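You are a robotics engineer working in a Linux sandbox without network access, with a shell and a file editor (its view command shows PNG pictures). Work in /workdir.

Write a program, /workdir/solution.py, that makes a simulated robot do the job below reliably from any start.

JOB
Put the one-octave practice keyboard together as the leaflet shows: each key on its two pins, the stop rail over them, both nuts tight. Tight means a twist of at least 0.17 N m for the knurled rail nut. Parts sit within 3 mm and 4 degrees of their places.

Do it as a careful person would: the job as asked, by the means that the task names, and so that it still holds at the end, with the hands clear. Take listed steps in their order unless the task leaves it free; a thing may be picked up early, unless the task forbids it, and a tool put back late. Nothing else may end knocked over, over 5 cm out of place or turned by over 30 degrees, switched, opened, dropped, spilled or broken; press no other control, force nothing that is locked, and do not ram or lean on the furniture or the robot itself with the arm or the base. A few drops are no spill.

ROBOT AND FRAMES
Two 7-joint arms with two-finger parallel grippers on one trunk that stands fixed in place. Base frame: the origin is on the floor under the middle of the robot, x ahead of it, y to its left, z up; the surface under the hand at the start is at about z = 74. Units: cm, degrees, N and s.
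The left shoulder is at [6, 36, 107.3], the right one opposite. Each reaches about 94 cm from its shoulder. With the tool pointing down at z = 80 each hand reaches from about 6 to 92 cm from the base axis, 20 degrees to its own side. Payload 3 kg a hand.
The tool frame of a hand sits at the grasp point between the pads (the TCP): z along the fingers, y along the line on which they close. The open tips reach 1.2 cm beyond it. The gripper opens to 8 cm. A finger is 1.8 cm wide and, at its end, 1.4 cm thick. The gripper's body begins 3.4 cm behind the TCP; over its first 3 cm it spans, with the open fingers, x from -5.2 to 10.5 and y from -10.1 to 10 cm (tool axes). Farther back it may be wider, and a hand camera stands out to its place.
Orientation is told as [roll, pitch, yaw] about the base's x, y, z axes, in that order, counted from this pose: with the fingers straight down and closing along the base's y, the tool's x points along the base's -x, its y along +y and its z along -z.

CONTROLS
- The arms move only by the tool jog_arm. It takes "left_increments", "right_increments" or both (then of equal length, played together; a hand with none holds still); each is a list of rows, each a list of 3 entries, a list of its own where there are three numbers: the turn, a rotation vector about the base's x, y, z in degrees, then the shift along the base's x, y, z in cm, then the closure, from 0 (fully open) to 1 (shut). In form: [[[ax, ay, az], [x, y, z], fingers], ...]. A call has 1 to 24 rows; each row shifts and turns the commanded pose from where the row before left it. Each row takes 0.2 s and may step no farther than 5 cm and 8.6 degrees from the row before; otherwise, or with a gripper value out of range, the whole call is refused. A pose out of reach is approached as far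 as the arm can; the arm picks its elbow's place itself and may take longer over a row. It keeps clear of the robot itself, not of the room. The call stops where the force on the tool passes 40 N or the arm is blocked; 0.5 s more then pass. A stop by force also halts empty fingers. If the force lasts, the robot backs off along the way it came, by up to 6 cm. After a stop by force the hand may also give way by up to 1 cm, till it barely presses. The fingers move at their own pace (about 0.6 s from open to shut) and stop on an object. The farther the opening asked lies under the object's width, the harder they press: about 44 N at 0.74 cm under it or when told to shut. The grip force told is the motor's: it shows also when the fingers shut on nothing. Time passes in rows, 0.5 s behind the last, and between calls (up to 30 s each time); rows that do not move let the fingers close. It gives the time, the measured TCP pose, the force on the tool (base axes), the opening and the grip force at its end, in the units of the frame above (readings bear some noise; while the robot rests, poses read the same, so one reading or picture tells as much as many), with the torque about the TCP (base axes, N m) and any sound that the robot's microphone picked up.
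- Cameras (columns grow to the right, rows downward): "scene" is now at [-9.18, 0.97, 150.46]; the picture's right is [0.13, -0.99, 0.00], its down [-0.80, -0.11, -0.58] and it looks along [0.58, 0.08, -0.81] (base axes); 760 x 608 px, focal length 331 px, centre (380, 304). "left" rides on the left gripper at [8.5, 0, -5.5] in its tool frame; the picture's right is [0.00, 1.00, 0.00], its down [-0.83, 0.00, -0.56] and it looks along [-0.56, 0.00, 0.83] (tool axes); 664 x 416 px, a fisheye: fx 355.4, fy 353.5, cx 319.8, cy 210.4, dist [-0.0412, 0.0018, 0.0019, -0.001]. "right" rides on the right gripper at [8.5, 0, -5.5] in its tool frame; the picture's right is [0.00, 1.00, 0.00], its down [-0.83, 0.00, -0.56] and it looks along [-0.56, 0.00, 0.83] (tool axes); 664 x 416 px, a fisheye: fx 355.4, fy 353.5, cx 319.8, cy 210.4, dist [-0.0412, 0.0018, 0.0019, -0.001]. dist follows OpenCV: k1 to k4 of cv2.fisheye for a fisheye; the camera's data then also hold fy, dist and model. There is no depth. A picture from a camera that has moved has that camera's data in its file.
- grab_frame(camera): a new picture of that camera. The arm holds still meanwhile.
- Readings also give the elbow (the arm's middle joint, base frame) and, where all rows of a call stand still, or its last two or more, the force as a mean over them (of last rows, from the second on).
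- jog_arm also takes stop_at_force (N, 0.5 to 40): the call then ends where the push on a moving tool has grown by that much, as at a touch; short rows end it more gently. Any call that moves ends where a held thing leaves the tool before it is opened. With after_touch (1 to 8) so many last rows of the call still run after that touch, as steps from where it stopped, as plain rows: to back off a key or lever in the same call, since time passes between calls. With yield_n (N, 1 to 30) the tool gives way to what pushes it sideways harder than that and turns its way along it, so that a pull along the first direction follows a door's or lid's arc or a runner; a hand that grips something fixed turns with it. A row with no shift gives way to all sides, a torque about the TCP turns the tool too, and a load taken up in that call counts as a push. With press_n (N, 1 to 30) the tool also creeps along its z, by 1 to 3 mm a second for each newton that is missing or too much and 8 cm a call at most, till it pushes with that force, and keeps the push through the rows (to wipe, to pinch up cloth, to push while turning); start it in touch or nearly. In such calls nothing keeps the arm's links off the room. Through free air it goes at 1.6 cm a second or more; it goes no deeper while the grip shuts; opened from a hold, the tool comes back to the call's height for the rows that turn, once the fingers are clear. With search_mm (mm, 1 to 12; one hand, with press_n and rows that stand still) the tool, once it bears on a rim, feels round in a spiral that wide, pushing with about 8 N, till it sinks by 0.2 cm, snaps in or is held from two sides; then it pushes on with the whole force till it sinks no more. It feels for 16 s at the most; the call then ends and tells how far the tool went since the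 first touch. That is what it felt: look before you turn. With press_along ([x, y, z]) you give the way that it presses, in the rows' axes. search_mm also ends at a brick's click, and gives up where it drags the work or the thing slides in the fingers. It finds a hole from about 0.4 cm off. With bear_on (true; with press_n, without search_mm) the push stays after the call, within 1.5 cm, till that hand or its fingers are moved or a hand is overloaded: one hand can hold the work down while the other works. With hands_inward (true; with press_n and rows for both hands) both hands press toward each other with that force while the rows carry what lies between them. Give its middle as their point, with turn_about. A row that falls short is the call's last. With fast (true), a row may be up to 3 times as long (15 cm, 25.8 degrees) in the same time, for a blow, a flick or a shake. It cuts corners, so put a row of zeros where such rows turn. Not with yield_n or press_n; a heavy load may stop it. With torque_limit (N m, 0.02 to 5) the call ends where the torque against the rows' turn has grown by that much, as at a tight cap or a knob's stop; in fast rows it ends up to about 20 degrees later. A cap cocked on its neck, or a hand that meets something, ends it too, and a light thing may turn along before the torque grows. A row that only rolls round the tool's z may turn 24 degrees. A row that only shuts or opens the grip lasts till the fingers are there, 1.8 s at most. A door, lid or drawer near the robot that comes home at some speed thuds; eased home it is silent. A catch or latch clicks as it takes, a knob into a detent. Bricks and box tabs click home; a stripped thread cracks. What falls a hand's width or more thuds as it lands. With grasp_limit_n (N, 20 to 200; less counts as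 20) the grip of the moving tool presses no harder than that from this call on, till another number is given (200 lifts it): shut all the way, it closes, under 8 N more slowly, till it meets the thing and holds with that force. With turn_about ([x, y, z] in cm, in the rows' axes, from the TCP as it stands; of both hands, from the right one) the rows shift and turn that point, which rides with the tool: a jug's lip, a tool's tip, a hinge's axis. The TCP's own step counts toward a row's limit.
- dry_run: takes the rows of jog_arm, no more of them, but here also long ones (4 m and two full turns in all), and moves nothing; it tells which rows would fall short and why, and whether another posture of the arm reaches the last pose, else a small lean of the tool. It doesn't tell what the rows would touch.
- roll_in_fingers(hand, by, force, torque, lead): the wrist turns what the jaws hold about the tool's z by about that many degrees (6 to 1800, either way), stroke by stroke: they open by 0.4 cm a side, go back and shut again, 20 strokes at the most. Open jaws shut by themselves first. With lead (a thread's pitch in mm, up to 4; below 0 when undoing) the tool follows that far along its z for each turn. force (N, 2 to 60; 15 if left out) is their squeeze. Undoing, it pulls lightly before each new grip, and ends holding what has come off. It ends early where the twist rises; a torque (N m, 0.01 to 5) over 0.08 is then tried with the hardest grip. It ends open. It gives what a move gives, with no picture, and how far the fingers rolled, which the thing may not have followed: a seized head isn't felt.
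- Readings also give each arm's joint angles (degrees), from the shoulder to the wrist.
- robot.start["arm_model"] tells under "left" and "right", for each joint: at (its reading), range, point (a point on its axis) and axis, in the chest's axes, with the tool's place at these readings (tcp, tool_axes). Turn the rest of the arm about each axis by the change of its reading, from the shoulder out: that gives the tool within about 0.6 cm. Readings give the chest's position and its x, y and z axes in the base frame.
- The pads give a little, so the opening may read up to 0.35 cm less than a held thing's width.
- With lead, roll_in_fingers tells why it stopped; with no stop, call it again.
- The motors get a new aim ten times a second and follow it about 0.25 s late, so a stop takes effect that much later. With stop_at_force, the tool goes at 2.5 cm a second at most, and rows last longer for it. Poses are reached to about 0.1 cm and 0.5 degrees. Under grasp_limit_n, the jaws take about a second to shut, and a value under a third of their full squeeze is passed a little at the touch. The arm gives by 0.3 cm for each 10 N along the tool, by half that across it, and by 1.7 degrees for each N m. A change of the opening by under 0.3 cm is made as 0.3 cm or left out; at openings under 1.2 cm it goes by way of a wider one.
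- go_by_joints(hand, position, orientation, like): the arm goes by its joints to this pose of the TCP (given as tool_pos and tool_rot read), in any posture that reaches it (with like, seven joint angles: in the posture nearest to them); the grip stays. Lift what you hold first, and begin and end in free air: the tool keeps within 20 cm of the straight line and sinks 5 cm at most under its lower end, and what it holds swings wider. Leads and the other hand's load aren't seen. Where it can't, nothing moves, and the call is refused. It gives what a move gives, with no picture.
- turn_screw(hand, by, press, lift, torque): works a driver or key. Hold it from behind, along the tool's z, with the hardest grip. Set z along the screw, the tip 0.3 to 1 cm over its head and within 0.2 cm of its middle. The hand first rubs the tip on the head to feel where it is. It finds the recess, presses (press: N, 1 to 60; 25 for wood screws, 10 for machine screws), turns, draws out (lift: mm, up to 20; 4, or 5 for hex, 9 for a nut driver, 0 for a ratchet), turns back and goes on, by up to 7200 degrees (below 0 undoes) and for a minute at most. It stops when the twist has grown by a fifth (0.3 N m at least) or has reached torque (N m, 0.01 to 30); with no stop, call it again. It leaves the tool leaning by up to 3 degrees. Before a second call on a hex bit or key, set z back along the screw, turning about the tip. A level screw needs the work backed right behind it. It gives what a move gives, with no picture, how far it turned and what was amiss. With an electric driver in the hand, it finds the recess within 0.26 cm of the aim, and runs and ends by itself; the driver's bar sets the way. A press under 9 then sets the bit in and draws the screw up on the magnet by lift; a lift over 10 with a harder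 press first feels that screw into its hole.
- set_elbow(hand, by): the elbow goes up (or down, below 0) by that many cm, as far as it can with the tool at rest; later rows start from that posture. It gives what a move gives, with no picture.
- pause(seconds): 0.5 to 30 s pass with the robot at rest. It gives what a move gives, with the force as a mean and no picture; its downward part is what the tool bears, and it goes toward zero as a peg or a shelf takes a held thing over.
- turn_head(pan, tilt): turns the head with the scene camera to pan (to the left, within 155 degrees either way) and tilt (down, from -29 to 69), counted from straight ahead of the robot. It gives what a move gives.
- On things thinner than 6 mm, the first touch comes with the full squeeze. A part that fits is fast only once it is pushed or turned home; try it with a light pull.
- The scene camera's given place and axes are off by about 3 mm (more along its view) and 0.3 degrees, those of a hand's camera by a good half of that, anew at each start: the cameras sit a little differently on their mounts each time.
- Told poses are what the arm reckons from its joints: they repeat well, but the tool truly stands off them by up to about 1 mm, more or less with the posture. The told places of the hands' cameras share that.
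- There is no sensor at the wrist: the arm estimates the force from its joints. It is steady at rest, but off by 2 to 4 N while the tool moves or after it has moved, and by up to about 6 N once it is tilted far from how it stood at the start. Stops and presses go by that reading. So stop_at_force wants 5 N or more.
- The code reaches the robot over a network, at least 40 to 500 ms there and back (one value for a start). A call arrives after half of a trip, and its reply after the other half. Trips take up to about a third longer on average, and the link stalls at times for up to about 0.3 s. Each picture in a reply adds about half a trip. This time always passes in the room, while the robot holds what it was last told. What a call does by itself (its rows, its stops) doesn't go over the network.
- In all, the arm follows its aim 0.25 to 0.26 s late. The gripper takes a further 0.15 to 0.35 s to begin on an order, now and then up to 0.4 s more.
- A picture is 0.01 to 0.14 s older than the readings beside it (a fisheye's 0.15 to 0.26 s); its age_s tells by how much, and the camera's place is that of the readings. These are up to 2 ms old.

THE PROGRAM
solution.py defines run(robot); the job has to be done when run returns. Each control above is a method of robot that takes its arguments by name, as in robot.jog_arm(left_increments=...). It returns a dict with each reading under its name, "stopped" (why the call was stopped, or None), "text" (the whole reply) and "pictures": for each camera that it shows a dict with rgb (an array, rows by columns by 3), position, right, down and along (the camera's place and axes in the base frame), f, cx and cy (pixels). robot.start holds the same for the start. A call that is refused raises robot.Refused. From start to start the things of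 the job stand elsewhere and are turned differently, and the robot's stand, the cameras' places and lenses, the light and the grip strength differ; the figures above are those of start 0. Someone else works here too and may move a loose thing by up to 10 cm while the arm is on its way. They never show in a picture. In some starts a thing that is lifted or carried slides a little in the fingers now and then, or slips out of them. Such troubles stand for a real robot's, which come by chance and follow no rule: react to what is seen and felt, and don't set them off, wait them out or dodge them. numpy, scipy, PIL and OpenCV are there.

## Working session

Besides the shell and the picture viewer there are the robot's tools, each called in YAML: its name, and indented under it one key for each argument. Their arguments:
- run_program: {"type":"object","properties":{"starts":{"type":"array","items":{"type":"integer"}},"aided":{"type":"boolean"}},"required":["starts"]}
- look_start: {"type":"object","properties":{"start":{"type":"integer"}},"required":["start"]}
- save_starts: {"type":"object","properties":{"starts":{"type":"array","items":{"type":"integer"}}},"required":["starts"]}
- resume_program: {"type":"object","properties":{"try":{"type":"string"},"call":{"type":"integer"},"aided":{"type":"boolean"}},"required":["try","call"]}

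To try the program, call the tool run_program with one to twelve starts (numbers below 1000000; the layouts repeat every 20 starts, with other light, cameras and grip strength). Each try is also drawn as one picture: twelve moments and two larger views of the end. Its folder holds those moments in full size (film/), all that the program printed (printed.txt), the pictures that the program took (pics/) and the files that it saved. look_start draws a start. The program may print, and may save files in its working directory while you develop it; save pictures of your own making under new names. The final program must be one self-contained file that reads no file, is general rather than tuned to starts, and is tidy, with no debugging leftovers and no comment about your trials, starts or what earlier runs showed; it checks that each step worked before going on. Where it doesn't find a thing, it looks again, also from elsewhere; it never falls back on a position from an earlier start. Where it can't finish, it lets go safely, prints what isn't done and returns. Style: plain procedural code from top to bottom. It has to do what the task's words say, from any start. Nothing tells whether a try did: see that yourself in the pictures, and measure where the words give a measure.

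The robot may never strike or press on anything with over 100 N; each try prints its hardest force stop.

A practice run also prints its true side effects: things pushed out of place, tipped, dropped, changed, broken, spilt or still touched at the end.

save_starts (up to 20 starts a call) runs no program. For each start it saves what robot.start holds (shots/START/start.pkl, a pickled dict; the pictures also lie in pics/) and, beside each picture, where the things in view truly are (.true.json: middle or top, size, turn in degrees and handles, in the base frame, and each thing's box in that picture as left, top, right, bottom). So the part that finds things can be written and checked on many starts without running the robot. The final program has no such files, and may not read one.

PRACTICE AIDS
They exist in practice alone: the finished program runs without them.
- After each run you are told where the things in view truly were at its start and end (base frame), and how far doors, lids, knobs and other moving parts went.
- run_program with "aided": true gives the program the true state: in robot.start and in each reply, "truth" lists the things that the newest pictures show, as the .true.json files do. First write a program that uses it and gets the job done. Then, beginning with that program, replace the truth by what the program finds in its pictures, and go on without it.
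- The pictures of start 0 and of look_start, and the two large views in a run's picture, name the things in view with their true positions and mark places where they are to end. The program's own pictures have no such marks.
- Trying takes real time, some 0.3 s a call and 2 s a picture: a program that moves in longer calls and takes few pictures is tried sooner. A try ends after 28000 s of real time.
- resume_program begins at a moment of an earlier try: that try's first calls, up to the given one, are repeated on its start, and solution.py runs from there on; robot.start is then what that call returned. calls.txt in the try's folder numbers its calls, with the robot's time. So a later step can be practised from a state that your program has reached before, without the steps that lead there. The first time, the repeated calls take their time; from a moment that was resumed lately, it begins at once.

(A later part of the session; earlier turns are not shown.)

```bash
cd /workdir && ls -la && ls runs runs/* | head -80 && cat lib0.py fitlib.py
```

```text
total 104
drwxr-xr-x  7 agent agent  4096 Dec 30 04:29 .
drwxr-xr-x 22 root  root   4096 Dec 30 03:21 ..
-rw-r--r--  1 agent agent   993 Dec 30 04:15 crop.py
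-rw-r--r--  1 agent agent  1038 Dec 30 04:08 explore_head.py
-rw-r--r--  1 agent agent  4284 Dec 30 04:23 fitframe.py
-rw-r--r--  1 agent agent  2690 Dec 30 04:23 fitlib.py
-rw-r--r--  1 agent agent  2748 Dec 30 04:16 lib0.py
-rw-r--r--  1 agent agent   663 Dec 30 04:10 mont.py
drwxr-xr-x  2 agent agent  4096 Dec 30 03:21 pics
drwxr-xr-x  7 agent agent  4096 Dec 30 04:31 runs
-rw-r--r--  1 agent agent  1477 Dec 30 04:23 sa.py
-rw-r--r--  1 agent agent  1468 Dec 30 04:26 sa2.py
drwxr-xr-x 22 agent agent  4096 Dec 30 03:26 shots
-rw-r--r--  1 agent agent  2173 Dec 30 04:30 solution.py
drwxr-xr-x  3 agent agent  4096 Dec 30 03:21 start0
-rw-r--r--  1 agent agent  1392 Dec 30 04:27 t1.py
-rw-r--r--  1 agent agent  1659 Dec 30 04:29 t2.py
drwxr-xr-x  2 agent agent  4096 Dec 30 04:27 tmp
-rw-r--r--  1 agent agent 23657 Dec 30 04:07 truth_all.txt
-rw-r--r--  1 agent agent   895 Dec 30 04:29 truthlib.py
runs:
002_start0
003_start0
004_start0
004_start12
005_start0

runs/002_start0:
calls.txt
film
film.png
pics
printed.txt
solution.py

runs/003_start0:
calls.txt
film
film.png
pics
printed.txt
solution.py

runs/004_start0:
calls.txt
film
film.png
pics
printed.txt
solution.py

runs/004_start12:
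calls.txt
film
film.png
pics
printed.txt
solution.py

runs/005_start0:
calls.txt
film
film.png
pics
printed.txt
solution.py
import numpy as np, cv2, pickle, json
from scipy.spatial.transform import Rotation as Rot
R0=np.diag([-1.,1.,-1.])
def tool_R(rpy): return Rot.from_euler('xyz',rpy,degrees=True).as_matrix()@R0
def project(cam,P):
    P=np.asarray(P,float)-cam['position']
    x=P@cam['right'];y=P@cam['down'];z=P@cam['along']
    if cam.get('model')=='fisheye':
        r=np.hypot(x,y)+1e-12; t=np.arctan2(r,z); k=cam['dist']; t2=t*t
        td=t*(1+t2*(k[0]+t2*(k[1]+t2*(k[2]+t2*k[3]))))
        return np.stack([cam['cx']+cam['f']*td*x/r,cam['cy']+cam['fy']*td*y/r],-1)
    return np.stack([cam['cx']+cam['f']*x/z,cam['cy']+cam['f']*y/z],-1)
def rays(cam,uv):
    uv=np.asarray(uv,float)
    a=(uv[...,0]-cam['cx'])/cam['f'];b=(uv[...,1]-cam['cy'])/cam.get('fy',cam['f'])
    if cam.get('model')=='fisheye':
        td=np.hypot(a,b)+1e-12;t=td.copy();k=cam['dist']
        for _ in range(12):
            t2=t*t;t=td/(1+t2*(k[0]+t2*(k[1]+t2*(k[2]+t2*k[3]))))
        s=np.sin(t)/td;x,y,z=a*s,b*s,np.cos(t)
    else:
        n=np.sqrt(a*a+b*b+1);x,y,z=a/n,b/n,1/n
    return x[...,None]*cam['right']+y[...,None]*cam['down']+z[...,None]*cam['along']
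def hit(cam,uv,z):
    d=rays(cam,uv);return cam['position']+d*((z-cam['position'][2])/d[...,2])[...,None]
def tri(cams,uvs):
    A=np.zeros((3,3));b=np.zeros(3)
    for c,uv in zip(cams,uvs):
        d=rays(c,np.array(uv,float));M=np.eye(3)-np.outer(d,d);A+=M;b+=M@c['position']
    return np.linalg.solve(A,b)
def load(path):
    c=json.load(open(path+'.json'))
    for k in ('position','right','down','along','dist'):
        if k in c:c[k]=np.array(c[k],float)
    c['rgb']=cv2.imread(path+'.png')[...,::-1].copy()
    return c
def plane_view(c,o,ex,ey,xr,yr,res,gamma=0.75,grid=1.0):
    """view of the plane o+a*ex+b*ey; a to the right, b up"""
    a=np.arange(xr[0],xr[1],1/res);b=np.arange(yr[1],yr[0],-1/res)
    P=np.array(o,float)+a[None,:,None]*np.array(ex,float)+b[:,None,None]*np.array(ey,float)
    uv=project(c,P).astype(np.float32)
    im=cv2.remap(c['rgb'],uv[...,0],uv[...,1],cv2.INTER_CUBIC)[...,::-1].copy()
    im=(255*(im/255.)**gamma).astype(np.uint8)
    if grid:
        for x in np.arange(np.ceil(xr[0]),xr[1],grid):
            X=int(round((x-xr[0])*res));cv2.line(im,(X,0),(X,8),(0,255,255));cv2.putText(im,'%g'%x,(X-6,20),0,.4,(0,255,255))
        for y in np.arange(np.ceil(yr[0]),yr[1],grid):
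            Y=int(round((yr[1]-y)*res));cv2.line(im,(0,Y),(8,Y),(0,255,255));cv2.putText(im,'%g'%y,(10,Y+4),0,.4,(0,255,255))
    return im
def stack(ims,out,axis=0):
    h=max(i.shape[0] for i in ims);w=max(i.shape[1] for i in ims)
    ims=[cv2.copyMakeBorder(i,0,(h-i.shape[0]) if axis else 2,0,2 if axis else (w-i.shape[1]),0) for i in ims]
    cv2.imwrite(out,np.concatenate(ims,axis))
import numpy as np, cv2, glob, json
from scipy.spatial.transform import Rotation as Rot
from scipy.ndimage import gaussian_filter1d
def pose(xyz=(0,0,0),rv=(0,0,0)):
    T=np.eye(4);T[:3,:3]=Rot.from_rotvec(rv,degrees=True).as_matrix();T[:3,3]=xyz;return T
def apply(T,P): return np.asarray(P,float)@T[:3,:3].T+T[:3,3]
inv=np.linalg.inv
def mkview(c,hand,gap=8):
    T=np.eye(4);T[:3,0]=c['right'];T[:3,1]=c['down'];T[:3,2]=c['along'];T[:3,3]=c['position']
    u,_,vt=np.linalg.svd(T[:3,:3]);T[:3,:3]=u@vt
    rgb=c['rgb'].astype(np.float32);r,g,b=rgb[...,0],rgb[...,1],rgb[...,2]
    return dict(c,T=T,hand=hand,gap=gap,feat=np.dstack([(r+2*g+b)/4,2.5*(r-g),1.2*(b-g)]))
def pix(v,P):
    x,y,z=P[...,0],P[...,1],P[...,2]
    r=np.hypot(x,y)+1e-12;t=np.arctan2(r,z);k=v['dist'];t2=t*t
    s=t*(1+t2*(k[0]+t2*(k[1]+t2*(k[2]+t2*k[3]))))/r
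    return np.stack([v['cx']+v['f']*s*x,v['cy']+v['fy']*s*y],-1)
CAM_IN_TOOL=np.array([[0,-.8267,-.5626,8.5],[1,0,0,0],[0,-.5626,.8267,-5.5],[0,0,0,1.]])
def blocked(eye,P,boxes):
    d=P-eye;d=np.where(np.abs(d)<1e-9,1e-9,d);out=np.zeros(len(P),bool)
    for lo,hi in boxes:
        a=(np.array(lo)-eye)/d;b=(np.array(hi)-eye)/d
        t0=np.minimum(a,b).max(1);t1=np.maximum(a,b).min(1)
        out|=(t0<t1)&(t0<1)&(t1>0)
    return out
def hand_boxes(gap):
    g=gap/2;B=[((-2.6,-10.5,-10),(2.6,10.5,-3.1))]
    for s in (1,-1):
        for (x,y0,y1,z0,z1) in ((1.15,-.15,1.7,-1.0,1.45),(1.3,.3,2.3,-1.8,-.5),(1.3,.9,3,-3.4,-1.3)):
            ys=sorted((s*(g+y0),s*(g+y1)));B.append(((-x,ys[0],z0),(x,ys[1],z1)))
    return B
def in_view(v,Pc):
    uv=pix(v,Pc);h,w=v['rgb'].shape[:2]
    ok=(uv[:,0]>8)&(uv[:,0]<w-9)&(uv[:,1]>6)&(uv[:,1]<h-7)&(np.hypot(uv[:,0]-v['cx'],uv[:,1]-v['cy'])<355)
    return ok&~blocked(CAM_IN_TOOL[:3,3],apply(CAM_IN_TOOL,Pc),hand_boxes(v['gap']))
def search(v,Pc,Dc,reach,wts):
    uv=pix(v,Pc);t=pix(v,Pc+0.02*Dc)-uv;t/=np.linalg.norm(t,axis=1)[:,None]+1e-12
    n=np.stack([-t[:,1],t[:,0]],1)
    s=np.arange(-reach-2,reach+2.01,.5);a=np.arange(-3,3.1,1.5)
    G=(uv[:,None,None]+s[None,:,None,None]*n[:,None,None]+a[None,None,:,None]*t[:,None,None]).astype(np.float32)
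    prof=cv2.remap(v['feat'],G.reshape(len(uv),-1,2),None,cv2.INTER_LINEAR,borderMode=cv2.BORDER_REPLICATE).reshape(len(uv),len(s),len(a),3).mean(2)
    g=gaussian_filter1d(prof,1.6,axis=1,order=1)*2
    m=np.linalg.norm(g*wts[:,None,:],axis=2)
    sc=m/(gaussian_filter1d(prof[...,0],3,axis=1)+20)*np.exp(-.5*(s/reach)**2)
    i=sc[:,4:-4].argmax(1)+4;k=np.arange(len(uv))
    l,c,r=m[k,i-1],m[k,i],m[k,i+1]
    off=s[i]+.5*np.clip((r-l)/(2*np.maximum(2*c-l-r,1e-6)),-1,1)
    good=(c>=.97*np.maximum(l,r))
    return uv+off[:,None]*n,n,c*good
```

```bash
cd /workdir && cat fitframe.py truthlib.py explore_head.py && cat solution.py && head -60 truth_all.txt
```

```text
from fitlib import *
from lib0 import load
import sys,pickle
G0=dict(wo=11.4,zc=5.0,yb=14.1,yf=-14.1,wi=8.3,zf=1.8,f0=-11.8,f1=-4.4,zr=2.8,r0=2.7,r1=3.5,zb=2.7,b0=11.2,b1=13.2,zs=3.0,ys=-14.0)
names=list(G0)
def segs(g):
    S=[]
    for s in (-1,1):
        S+=[('outer',(s*g['wo'],-13.6,g['zc']),(s*g['wo'],13.6,g['zc']),(s,0,0),(1,1,1)),
            ('endb',(s*8.9,g['yb'],g['zc']),(s*11,g['yb'],g['zc']),(0,1,0),(1,1,1)),
            ('endf',(s*8.9,g['yf'],g['zc']),(s*11,g['yf'],g['zc']),(0,-1,0),(1,1,1)),
            ('fside',(s*g['wi'],-11.3,g['zf']),(s*g['wi'],-4.8,g['zf']),(s,0,0),(0,1,0)),
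            ('bside',(s*g['wi'],11.5,g['zb']),(s*g['wi'],12.9,g['zb']),(s,0,0),(0,1,0))]
    for nm,y,z,d in (('f0',g['f0'],g['zf'],-1),('f1',g['f1'],g['zf'],1),('r0',g['r0'],g['zr'],-1),('r1',g['r1'],g['zr'],1),('b0',g['b0'],g['zb'],-1),('b1',g['b1'],g['zb'],1)):
        S.append((nm,(-7.8,y,z),(7.8,y,z),(0,d,0),(0,1,0)))
    return S
def samples(g):
    P=[];D=[];O=[];W=[];L=[]
    for (nm,a,b,o,w),(_,a0,b0,_,_) in zip(segs(g),segs(G0)):
        n=int(np.linalg.norm(np.subtract(b0,a0))/0.45)+1
        P+=list(np.linspace(a,b,n));d=np.subtract(b,a);D+=[d/np.linalg.norm(d)]*n;O+=[o]*n;W+=[w]*n;L+=[nm]*n
    return np.array(P),np.array(D),np.array(O,float),np.array(W,float),np.array(L)
BOX=[((8.45,-14.05,0),(11.3,14.05,4.9)),((-11.3,-14.05,0),(-8.45,14.05,4.9)),((-8.4,-14,0),(8.4,-13,3.1)),((-8.4,2.9,0),(8.4,3.3,2.6))]
def run(dirs,poses):
    views=[]
    for k,d in enumerate(dirs):
        for f in sorted(glob.glob(d+'/pics/*_*t.png')):
            c=load(f[:-4])
            if c['position'][2]<110 and '000_' not in f:
                v=mkview(c,f.split('_')[-1][:-4]);v['k']=k;v['name']=f;views.append(v)
    ng=len(names);nk=len(dirs);nv=len(views)
    x=np.zeros(ng+nk*(6+12)+nv*6);sig=np.r_[[.5]*ng,np.tile([.3,.3,.03,.02,.02,1]+[.2,.2,.25,.2,.2,.2]*2,nk),np.tile([.04,.04,.04,.05,.05,.05],nv)]
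    def Tc(x,i):
        v=views[i];o=ng+v['k']*18;F=pose(poses[v['k']][:2]+[74],[0,0,poses[v['k']][2]])@pose(x[o:o+3],x[o+3:o+6])
        o+=6 if v['hand']=='left' else 12;q=ng+nk*18+6*i
        return inv(v['T']@pose(x[o:o+3],x[o+3:o+6])@pose(x[q:q+3],x[q+3:q+6]))@F
    geo=lambda x:{n:G0[n]+x[i] for i,n in enumerate(names)}
    for reach in (12,9,6,4,3,3,2,2):
        P,D,O,W,L=samples(geo(x));H=np.diag(1/sig**2);b=-x/sig**2;stats=[]
        dP=[]
        for j in range(ng):
            y=x.copy();y[j]+=1e-3;dP.append(samples(geo(y))[0])
        for i,v in enumerate(views):
            T=Tc(x,i);eye=inv(T)[:3,3];Pc=apply(T,P)
            ok=in_view(v,Pc)&~blocked(eye,P+[0,0,.1]-O*.15,BOX)
            facing=((eye-P)*O).sum(1)>0
            ok&=~(facing&np.isin(L,['outer','endb','endf','f0','f1','r0','r1','b0','b1']))
            uv,n,c=search(v,Pc[ok],D[ok]@T[:3,:3].T,reach,W[ok])
            r=((pix(v,Pc[ok])-uv)*n).sum(1)
            w=np.clip((c-1.5)/4,0,1)/(1+(r/(reach/4))**2)/1.5**2
            o=ng+v['k']*18;o2=o+(6 if v['hand']=='left' else 12);q=ng+nk*18+6*i
            idx=list(range(ng))+list(range(o,o+6))+list(range(o2,o2+6))+list(range(q,q+6));J=[]
            for j in idx:
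                if j<ng: Q=apply(T,dP[j][ok])
                else: y=x.copy();y[j]+=1e-3;Q=apply(Tc(y,i),P[ok])
                J.append((((pix(v,Q)-uv)*n).sum(1)-r)/1e-3)
            J=np.array(J).T;H[np.ix_(idx,idx)]+=J.T@(J*w[:,None]);b[idx]-=J.T@(w*r)
            stats.append((L[ok],r,c));v['dbg']=(pix(v,Pc[ok]),uv,w);v['Tc']=T
        x+=np.linalg.solve(H,b)
    sd=np.sqrt(np.diag(inv(H)))
    np.set_printoptions(precision=3,suppress=True,linewidth=160)
    print({n:(round(G0[n]+x[i],3),round(sd[i],3)) for i,n in enumerate(names)})
    for k in range(nk): o=ng+k*18;print('frame',x[o:o+6],'\n left',x[o+6:o+12],'\n right',x[o+12:o+18])
    E=x[ng+nk*18:].reshape(-1,6);print('view rms',np.sqrt((E**2).mean(0)),'max',abs(E).max(0))
    L=np.concatenate([s[0] for s in stats]);r=np.concatenate([s[1] for s in stats]);c=np.concatenate([s[2] for s in stats])
    for nm in np.unique(L): m=L==nm;print(nm,m.sum(),'med|r| %.2f'%np.median(abs(r[m])),'c %.1f'%np.median(c[m]))
    return views
if __name__=='__main__':
    views=run(['runs/004_start0','runs/004_start12'],[[45.4,.9,-89],[55.1,2.8,-85]])
    pickle.dump(views,open('tmp/views.pkl','wb'))
from fitlib import *
from lib0 import load,project
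DOTS=['red','orange','yellow','green','teal','blue','purple'];NAMES='CDEFGAB';SLOT=dict(zip(NAMES,(0,2,4,5,7,9,11)))
def head_off(n): return (NAMES.index(n)-3)*1.37*12/7-(SLOT[n]-5.5)*1.37
def conv(t):
    n=t['name'];c=t['centre'];T=pose([c[0],c[1],74],[0,0,t['yaw']])
    if 'white' in n:
        k=NAMES[DOTS.index(n.split('-')[0])];o=head_off(k);mid=(min(o-1.1,-.61)+max(o+1.1,.61))/2
        return k,T@pose([-mid,2.8,1.8])
    if 'black' in n: return '#',T@pose([0,.2,1.7])
    if 'stop' in n: return 'rail',T@pose([0,.05,1.4],[0,0,-90])
    if 'nut' in n: return 'nut',T@pose([0,0,1.5])
    return 'frame',T
def truth(s):
    seen={}
    for c in ['scene','left','right']:
        for t in json.load(open(f'shots/{s}/pics/000_{c}.true.json'))['things']: seen[(t['name'],tuple(t['centre']))]=t
    return [conv(t) for t in seen.values()]
import numpy as np, cv2, pickle
from scipy.spatial.transform import Rotation as Rot
R0=np.diag([-1.,1.,-1.])
def tool_R(rpy): return Rot.from_euler('xyz',rpy,degrees=True).as_matrix()@R0
class S: pass
def setup(robot):
    S.robot=robot; S.r=robot.start; S.grip={'left':0.,'right':0.}
def pose(h): return np.array(S.r[h+'_tool_pos']),tool_R(S.r[h+'_tool_rot'])
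def move(h,p,rpy=None,grip=None,step=4.5,**kw):
    p0,Ra=pose(h); Rb=Ra if rpy is None else tool_R(rpy)
    if grip is not None:S.grip[h]=grip
    rv=Rot.from_matrix(Rb@Ra.T).as_rotvec(degrees=True); d=np.array(p,float)-p0
    n=max(1,int(np.ceil(max(np.linalg.norm(d)/step,np.linalg.norm(rv)/8))))
    rows=[[list(rv/n),list(d/n),S.grip[h]]]*n
    while rows:
        S.r=S.robot.jog_arm(**{h+'_increments':rows[:24]},**kw); rows=rows[24:]
        if S.r['stopped']: print('STOP',S.r['stopped']); break
    return S.r
def look(h,cam,rpy):
    R=tool_R(rpy); move(h,np.array(cam,float)-R@np.array([8.5,0,-5.5]),rpy)
    r=S.robot.grab_frame(camera=h); return r['pictures'][h]
import numpy as np, cv2, pickle
from scipy.spatial.transform import Rotation as Rot
R0=np.diag([-1.,1.,-1.])
def tool_R(rpy): return Rot.from_euler('xyz',rpy,degrees=True).as_matrix()@R0
class S: pass
def setup(robot):
    S.robot=robot; S.r=robot.start; S.grip={'left':0.,'right':0.}
def pose(h): return np.array(S.r[h+'_tool_pos']),tool_R(S.r[h+'_tool_rot'])
def move(h,p,rpy=None,grip=None,step=4.5,**kw):
    p0,Ra=pose(h); Rb=Ra if rpy is None else tool_R(rpy)
    if grip is not None:S.grip[h]=grip
    rv=Rot.from_matrix(Rb@Ra.T).as_rotvec(degrees=True); d=np.array(p,float)-p0
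    n=max(1,int(np.ceil(max(np.linalg.norm(d)/step,np.linalg.norm(rv)/8))))
    rows=[[list(rv/n),list(d/n),S.grip[h]]]*n
    while rows:
        S.r=S.robot.jog_arm(**{h+'_increments':rows[:24]},**kw); rows=rows[24:]
        if S.r['stopped']: print('STOP',S.r['stopped']); break
    return S.r
def look(h,cam,rpy):
    R=tool_R(rpy); move(h,np.array(cam,float)-R@np.array([8.5,0,-5.5]),rpy)
    r=S.robot.grab_frame(camera=h); return r['pictures'][h]
def run(robot):
    setup(robot)
    move('left',[35,58,108],[0,0,0])
    h='right'
    def err(p,rpy,t=''):
        p0,R=pose(h);e=Rot.from_matrix(tool_R(rpy)@R.T).as_rotvec(degrees=True)
        print(t,np.round(np.array(p)-p0,2),np.round(e,2),S.r[h+'_wrist_force'],S.r['time']);return np.array(p)-p0,e
    def row(d,e,n=1,**kw): S.r=robot.jog_arm(right_increments=[[list(np.array(e)/n),list(np.array(d)/n),0]]*n,**kw)
    for p,rpy in (([50,3,88],[0,4,1]),([52,-6,88],[0,4,178])):
        p=np.array(p,float)
        if rpy[2]>90: move(h,[50,-20,95],[0,0,90])
        move(h,p,rpy);err(p,rpy,'moved')
        row([0,0,0],[0,0,0]);err(p,rpy,'zero')
        row([0,0,0],[0,0,0]);d,e=err(p,rpy,'zero')
        for i in range(3): row(d,e);d,e=err(p,rpy,'fix')
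        for dy in (.03,.03,.05,-.05,-.05,.1):
            row([0,dy,0],[0,0,0]);p[1]+=dy;err(p,rpy,'dy%g'%dy)
        for dz in (.1,.1,.2,-.2,-.2):
            row([0,0,0],[0,0,dz]);rpy[2]+=dz;err(p,rpy,'dyaw%g'%dz)
        for i in range(3):
            row([0,0,-1],[0,0,0],3,stop_at_force=8);p[2]-=1;err(p,rpy,'down')
        print(S.r['text'][:1500] if rpy[2]>90 else '')
START 0 16
   green-dotted white key (45.2, 54.3, 74.9) [2.4, 26.0, 1.8] -152.0 0 {}
   black key              (48.2, 39.9, 75.4) [1.2, 20.8, 2.9] -90.0 0 {}
   key stop rail          (73.1, 36.8, 74.7) [22.8, 1.8, 1.4] -45.0 0 {}
   red-dotted white key   (43.1, 35.7, 74.9) [2.2, 26.0, 1.8] -91.0 0 {}
   blue-dotted white key  (45.2, 28.9, 74.9) [2.2, 26.0, 1.8] -89.0 0 {}
   black key              (55.1, 23.3, 75.4) [1.2, 20.8, 2.9] -84.0 0 {}
   yellow-dotted white ke (44.4, 17.6, 74.9) [2.2, 26.0, 1.8] -85.0 0 {}
   keyboard frame         (45.4, 0.9, 78.0) [22.8, 28.2, 8.1] -89.0 0 {}
   black key              (47.1, -13.0, 75.4) [1.2, 20.8, 2.9] -90.0 0 {}
   knurled rail nut       (54.9, -17.3, 74.7) [2.5, 2.5, 1.5] 33.0 0 {}
   black key              (45.9, -22.1, 75.4) [1.2, 20.8, 2.9] -86.0 0 {}
   knurled rail nut       (54.5, -26.6, 74.7) [2.5, 2.5, 1.5] 169.0 0 {}
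   orange-dotted white ke (63.3, -30.5, 74.9) [2.2, 26.0, 1.8] -171.0 0 {}
   black key              (40.4, -31.1, 75.4) [1.2, 20.8, 2.9] -83.0 0 {}
   teal-dotted white key  (44.9, -37.7, 74.9) [2.2, 26.0, 1.8] -83.0 0 {}
   purple-dotted white ke (53.8, -47.4, 74.9) [2.2, 26.0, 1.8] 93.0 0 {}
START 1 16
   green-dotted white key (53.7, 53.3, 74.9) [2.4, 26.0, 1.8] -136.0 0 {}
   black key              (45.0, 40.3, 75.4) [1.2, 20.8, 2.9] -92.0 0 {}
   red-dotted white key   (46.9, 33.1, 74.9) [2.2, 26.0, 1.8] -95.0 0 {}
   key stop rail          (68.1, 29.1, 74.7) [22.8, 1.8, 1.4] 92.0 0 {}
   blue-dotted white key  (50.8, 26.5, 74.9) [2.2, 26.0, 1.8] -97.0 0 {}
   black key              (76.1, 21.1, 75.4) [1.2, 20.8, 2.9] 159.0 0 {}
   yellow-dotted white ke (49.0, 19.4, 74.9) [2.2, 26.0, 1.8] -86.0 0 {}
   keyboard frame         (53.7, 3.0, 78.0) [22.8, 28.2, 8.1] 87.0 0 {}
   knurled rail nut       (72.8, -2.4, 74.7) [2.5, 2.5, 1.5] -80.0 0 {}
   black key              (44.2, -13.6, 75.4) [1.2, 20.8, 2.9] -95.0 0 {}
   purple-dotted white ke (65.2, -19.0, 74.9) [2.2, 26.0, 1.8] 93.0 0 {}
   black key              (50.1, -24.8, 75.4) [1.2, 20.8, 2.9] -88.0 0 {}
   orange-dotted white ke (50.6, -29.1, 74.9) [2.2, 26.0, 1.8] -90.0 0 {}
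   black key              (44.1, -34.7, 75.4) [1.2, 20.8, 2.9] 89.0 0 {}
   knurled rail nut       (70.7, -39.9, 74.7) [2.5, 2.5, 1.5] -53.0 0 {}
   teal-dotted white key  (44.5, -46.8, 74.9) [2.2, 26.0, 1.8] 47.0 0 {}
START 2 16
   key stop rail          (57.9, 42.2, 74.7) [22.8, 1.8, 1.4] 169.0 0 {}
   green-dotted white key (49.8, 34.8, 74.9) [2.4, 26.0, 1.8] -89.0 0 {}
   black key              (52.1, 29.8, 75.4) [1.2, 20.8, 2.9] -90.0 0 {}
   red-dotted white key   (51.3, 25.7, 74.9) [2.2, 26.0, 1.8] -87.0 0 {}
   blue-dotted white key  (51.5, 19.8, 74.9) [2.2, 26.0, 1.8] -92.0 0 {}
   black key              (58.1, 13.4, 75.4) [1.2, 20.8, 2.9] -94.0 0 {}
   knurled rail nut       (74.6, 8.3, 74.7) [2.5, 2.5, 1.5] -22.0 0 {}
   yellow-dotted white ke (51.3, 7.9, 74.9) [2.2, 26.0, 1.8] -90.0 0 {}
   keyboard frame         (52.1, -8.0, 78.0) [22.8, 28.2, 8.1] -89.0 0 {}
   black key              (72.7, -17.9, 75.4) [1.2, 20.8, 2.9] 163.0 0 {}
   purple-dotted white ke (53.2, -23.9, 74.9) [2.2, 26.0, 1.8] -95.0 0 {}
   black key              (56.2, -33.6, 75.4) [1.2, 20.8, 2.9] -109.0 0 {}
   knurled rail nut       (72.7, -35.5, 74.7) [2.5, 2.5, 1.5] -12.0 0 {}
   orange-dotted white ke (51.2, -41.6, 74.9) [2.2, 26.0, 1.8] -92.0 0 {}
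   teal-dotted white key  (56.6, -48.0, 74.9) [2.2, 26.0, 1.8] -86.0 0 {}
   black key              (47.0, -56.2, 75.4) [1.2, 20.8, 2.9] 72.0 0 {}
START 3 16
   green-dotted white key (52.0, 42.3, 74.9) [2.4, 26.0, 1.8] 105.0 0 {}
   black key              (52.9, 34.1, 75.4) [1.2, 20.8, 2.9] -92.0 0 {}
   red-dotted white key   (52.3, 25.4, 74.9) [2.2, 26.0, 1.8] -89.0 0 {}
   key stop rail          (72.8, 20.7, 74.7) [22.8, 1.8, 1.4] -88.0 0 {}
   blue-dotted white key  (55.7, 19.0, 74.9) [2.2, 26.0, 1.8] -96.0 0 {}
   black key              (57.6, 13.4, 75.4) [1.2, 20.8, 2.9] -91.0 0 {}
   yellow-dotted white ke (78.6, 10.8, 74.9) [2.2, 26.0, 1.8] -179.0 0 {}
   keyboard frame         (53.3, -5.9, 78.0) [22.8, 28.2, 8.1] -89.0 0 {}
```

```bash
cd /workdir && ls runs/002_start0/pics runs/003_start0/pics runs/004_start0/pics | tr '\n' ' ' ; cat runs/003_start0/solution.py | tail -45; cat mont.py crop.py; cat runs/004_start0/solution.py | tail -30
```

```text
runs/002_start0/pics: 000_left.json 000_left.png 000_right.json 000_right.png 000_scene.json 000_scene.png 003_right.json 003_right.png 006_right.json 006_right.png 008_right.json 008_right.png 010_right.json 010_right.png 013_right.json 013_right.png 015_right.json 015_right.png 017_right.json 017_right.png 020_right.json 020_right.png 022_right.json 022_right.png 026_right.json 026_right.png 028_right.json 028_right.png 030_right.json 030_right.png 032_right.json 032_right.png 035_right.json 035_right.png 037_right.json 037_right.png 039_right.json 039_right.png 040_right.json 040_right.png  runs/003_start0/pics: 000_left.json 000_left.png 000_right.json 000_right.png 000_scene.json 000_scene.png 002_left.json 002_left.png 004_left.json 004_left.png 007_left.json 007_left.png 009_left.json 009_left.png 012_left.json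 012_left.png 014_left.json 014_left.png 018_right.json 018_right.png 020_right.json 020_right.png 025_right.json 025_right.png 028_right.json 028_right.png 029_scene.json 029_scene.png 042_left.json 042_left.png 046_right.json 046_right.png 051_right.json 051_right.png 061_left.json 061_left.png 067_left.json 067_left.png 073_right.json 073_right.png 075_right.json 075_right.png 085_right.json 085_right.png 088_right.json 088_right.png  runs/004_start0/pics: 000_left.json 000_left.png 000_right.json 000_right.png 000_scene.json 000_scene.png 002_left.json 002_left.png 004_left.json 004_left.png 008_right.json 008_right.png 010_right.json 010_right.png 016_right.json 016_right.png 019_right.json 019_right.png 021_right.json 021_right.png 023_right.json 023_right.png 026_right.json 026_right.png 028_right.json 028_right.png 030_right.json 030_right.png 033_right.json 033_right.png 035_right.json 035_right.png 037_right.json 037_right.png 040_right.json 040_right.png 042_right.json 042_right.png 044_right.json 044_right.png 049_right.json 049_right.png 052_right.json 052_right.png 054_right.json 054_right.png 056_right.json 056_right.png 058_right.json 058_right.png 061_right.json 061_right.png 063_right.json 063_right.png 065_right.json 065_right.png 071_left.json 071_left.png 073_left.json 073_left.png 075_left.json 075_left.png 078_left.json 078_left.png 080_left.json 080_left.png 085_left.json 085_left.png 088_left.json 088_left.png 090_left.json 090_left.png 092_left.json 092_left.png 094_left.json 094_left.png 097_left.json 097_left.png 099_left.json 099_left.png 101_left.json 101_left.png     look('right',[39,-9,102],[0,-45,90]); rep('right')
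    r=robot.grab_frame(camera='scene'); print(r.get('truth'))
    move('right',[42,-20,105],[0,0,0])
    move('left',[47,28.9,90],[0,0,1])
    move('left',[47,28.9,75.9],[0,0,1],stop_at_force=10); rep('left')
    still('left',0.55)
    move('left',[47,28.9,90],[0,0,1])
    # black key
    move('left',[53,23.1,84],[0,0,6])
    move('left',[53,23.1,75.9],[0,0,6],stop_at_force=10); rep('left')
    still('left',1.0); rep('left','gripped')
    move('left',[53,23.1,90],[0,0,6])
    robot.grab_frame(camera='left')
    move('left',[47,12,100],[0,0,0]); rep('left')
    look('right',[45,-5,101],[0,-50,90]); rep('right')
    move('right',[42,-20,105],[0,0,0])
    move('left',[47,8,100],[-75,0,0]); rep('left')
    look('right',[45,-9,102],[0,-45,90]); rep('right')
    move('right',[42,-20,105],[0,0,0])
    move('left',[53,23.1,90],[0,0,6])
    move('left',[53,23.1,75.9],[0,0,6],stop_at_force=10); rep('left')
    still('left',0.55)
    move('left',[53,23.1,90],[0,0,6])
    # rail
    look('left',[73.1,36.8,92],[0,34,45])
    move('left',[73.1,36.8,86],[0,0,-45])
    move('left',[73.1,36.8,75.5],[0,0,-45],stop_at_force=10); rep('left')
    still('left',1.0); rep('left','gripped')
    move('left',[73.1,36.8,92],[0,0,-45])
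    robot.grab_frame(camera='left')
    move('left',[47,20,100],[0,0,0]); rep('left')
    move('left',[47,8,100],[-75,0,0]); rep('left')
    look('right',[47,-9,102],[0,-45,90]); rep('right')
    look('right',[40,-9,102],[0,-45,90]); rep('right')
    move('right',[42,-20,105],[0,0,0])
    move('left',[55,30,100],[0,0,0]); rep('left')
    move('left',[73.1,36.8,90],[0,0,-45])
    move('left',[73.1,36.8,75.5],[0,0,-45],stop_at_force=10); rep('left')
    still('left',0.55)
    move('left',[73.1,36.8,92],[0,0,-45])
    # nut
    look('right',[54.5,-26.6,89],[0,34,0])
    move('right',[54.5,-26.6,79.5],[0,0,0])
    robot.grab_frame(camera='right')
    move('right',[54.5,-26.6,90],[0,0,0])
import sys,cv2,numpy as np
# mont.py out cols scale rot files...
out,cols,sc,rot=sys.argv[1],int(sys.argv[2]),float(sys.argv[3]),int(sys.argv[4])
ims=[]
for f in sys.argv[5:]:
    im=cv2.imread(f)
    if rot: im=im[::-1,::-1].copy()
    im=cv2.resize(im,None,fx=sc,fy=sc,interpolation=cv2.INTER_CUBIC if sc>1 else cv2.INTER_AREA)
    cv2.putText(im,f.split('/')[-1][:-4],(4,14),0,0.5,(0,255,255),1)
    ims.append(im)
h=max(i.shape[0] for i in ims);w=max(i.shape[1] for i in ims)
W=np.zeros((h*((len(ims)+cols-1)//cols),w*cols,3),np.uint8)
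for i,im in enumerate(ims): W[(i//cols)*h:(i//cols)*h+im.shape[0],(i%cols)*w:(i%cols)*w+im.shape[1]]=im
cv2.imwrite(out,W)
import sys,cv2,numpy as np
# crop.py out cols scale  file:x0,y0,x1,y1 ...   (unrotated coordinates, grid ticks)
out,cols,sc=sys.argv[1],int(sys.argv[2]),int(sys.argv[3]);ims=[]
for a in sys.argv[4:]:
    f,b=a.split(':');x0,y0,x1,y1=map(int,b.split(','))
    im=cv2.imread(f)[y0:y1,x0:x1];im=cv2.resize(im,None,fx=sc,fy=sc,interpolation=cv2.INTER_CUBIC)
    im=(255*(im/255.)**0.7).astype(np.uint8)
    for x in range((x0+9)//10*10,x1,10):
        X=int((x-x0+.5)*sc);cv2.line(im,(X,0),(X,6),(0,255,255));
        if x%20==0:cv2.putText(im,str(x),(X-10,18),0,.4,(0,255,255))
    for y in range((y0+9)//10*10,y1,10):
        Y=int((y-y0+.5)*sc);cv2.line(im,(0,Y),(6,Y),(0,255,255));cv2.putText(im,str(y),(8,Y+4),0,.4,(0,255,255))
    ims.append(im)
h=max(i.shape[0] for i in ims);w=max(i.shape[1] for i in ims)
W=np.zeros((h*((len(ims)+cols-1)//cols),w*cols,3),np.uint8)
for i,im in enumerate(ims): W[(i//cols)*h:(i//cols)*h+im.shape[0],(i%cols)*w:(i%cols)*w+im.shape[1]]=im
cv2.imwrite(out,W)
        S.r=S.robot.jog_arm(**{h+'_increments':rows[:24]},**kw); rows=rows[24:]
        if S.r['stopped']: print('STOP',S.r['stopped']); break
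    return S.r
def look(h,cam,rpy):
    R=tool_R(rpy); move(h,np.array(cam,float)-R@np.array([8.5,0,-5.5]),rpy)
    r=S.robot.grab_frame(camera=h); return r['pictures'][h]
def aim(h,target,dist,pitch,yaw):
    R=tool_R([0,pitch,yaw]); along=R@np.array([-0.563,0,0.827])
    return look(h,np.array(target)-dist*along,[0,pitch,yaw])
def run(robot):
    setup(robot)
    fr=[t for t in robot.start['truth'] if 'frame' in t['name']][0]
    c=np.array(fr['centre']);c[2]=77
    for h,s in (('left',1),('right',-1)):
        look(h,[48,33*s,119],[0,30,0]); look(h,[58,33*s,119],[0,8,0])
        move(h,[35,58*s,108],[0,0,0])
    r=robot.dry_run(right_increments=[[[0,0,0],[60,20,-32],0],[[0,0,-150],[0,0,0],0]]); print(r)
    r=robot.dry_run(right_increments=[[[0,0,0],[30,20,-32],0],[[0,0,50],[0,0,0],0]]); print(r)
    for h,s in (('right',-1),('left',1)):
        aim(h,c,30,34,0)
        for yaw in (0,-60*s,-120*s,-180*s): 
            move(h,c+[0,0,12],[0,0,yaw]); robot.grab_frame(camera=h)
            if h=='right':
                aim(h,c,20,0,yaw); aim(h,c,19,25,yaw)
        move(h,c+[0,0,15],[0,0,-90*s]);move(h,c+[0,0,15],[0,0,0])
        aim(h,c+[3,0,0],14,0,0);aim(h,c+[-8,0,-1],14,0,0); aim(h,c+[3,4,0],14,0,0);aim(h,c+[3,-4,0],14,0,0)
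        aim(h,c+[-8,0,-1],15,34,0);aim(h,c+[3,0,0],15,34,0);aim(h,c+[10,0,0],15,34,0)
        move(h,c+[0,0,12],[0,0,50*s]); robot.grab_frame(camera=h)
        move(h,c+[0,0,25],[0,0,0])
        move(h,[35,58*s,108],[0,0,0])
```

View /workdir/start0/pics/000_scene.png

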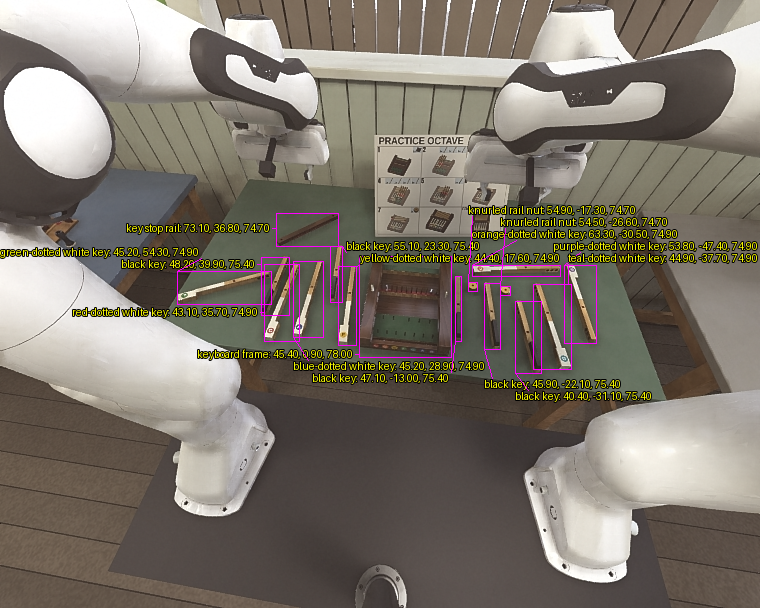

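```bash
cd /workdir && python mont.py tmp/m.png 2 1 0 runs/004_start0/pics/002_left.png runs/004_start0/pics/004_left.png runs/004_start12/pics/002_left.png runs/004_start12/pics/008_right.png runs/003_start0/pics/014_left.png runs/003_start0/pics/042_left.png runs/004_start0/pics/019_right.png runs/004_start0/pics/088_left.png
```

```text
(no output)
```

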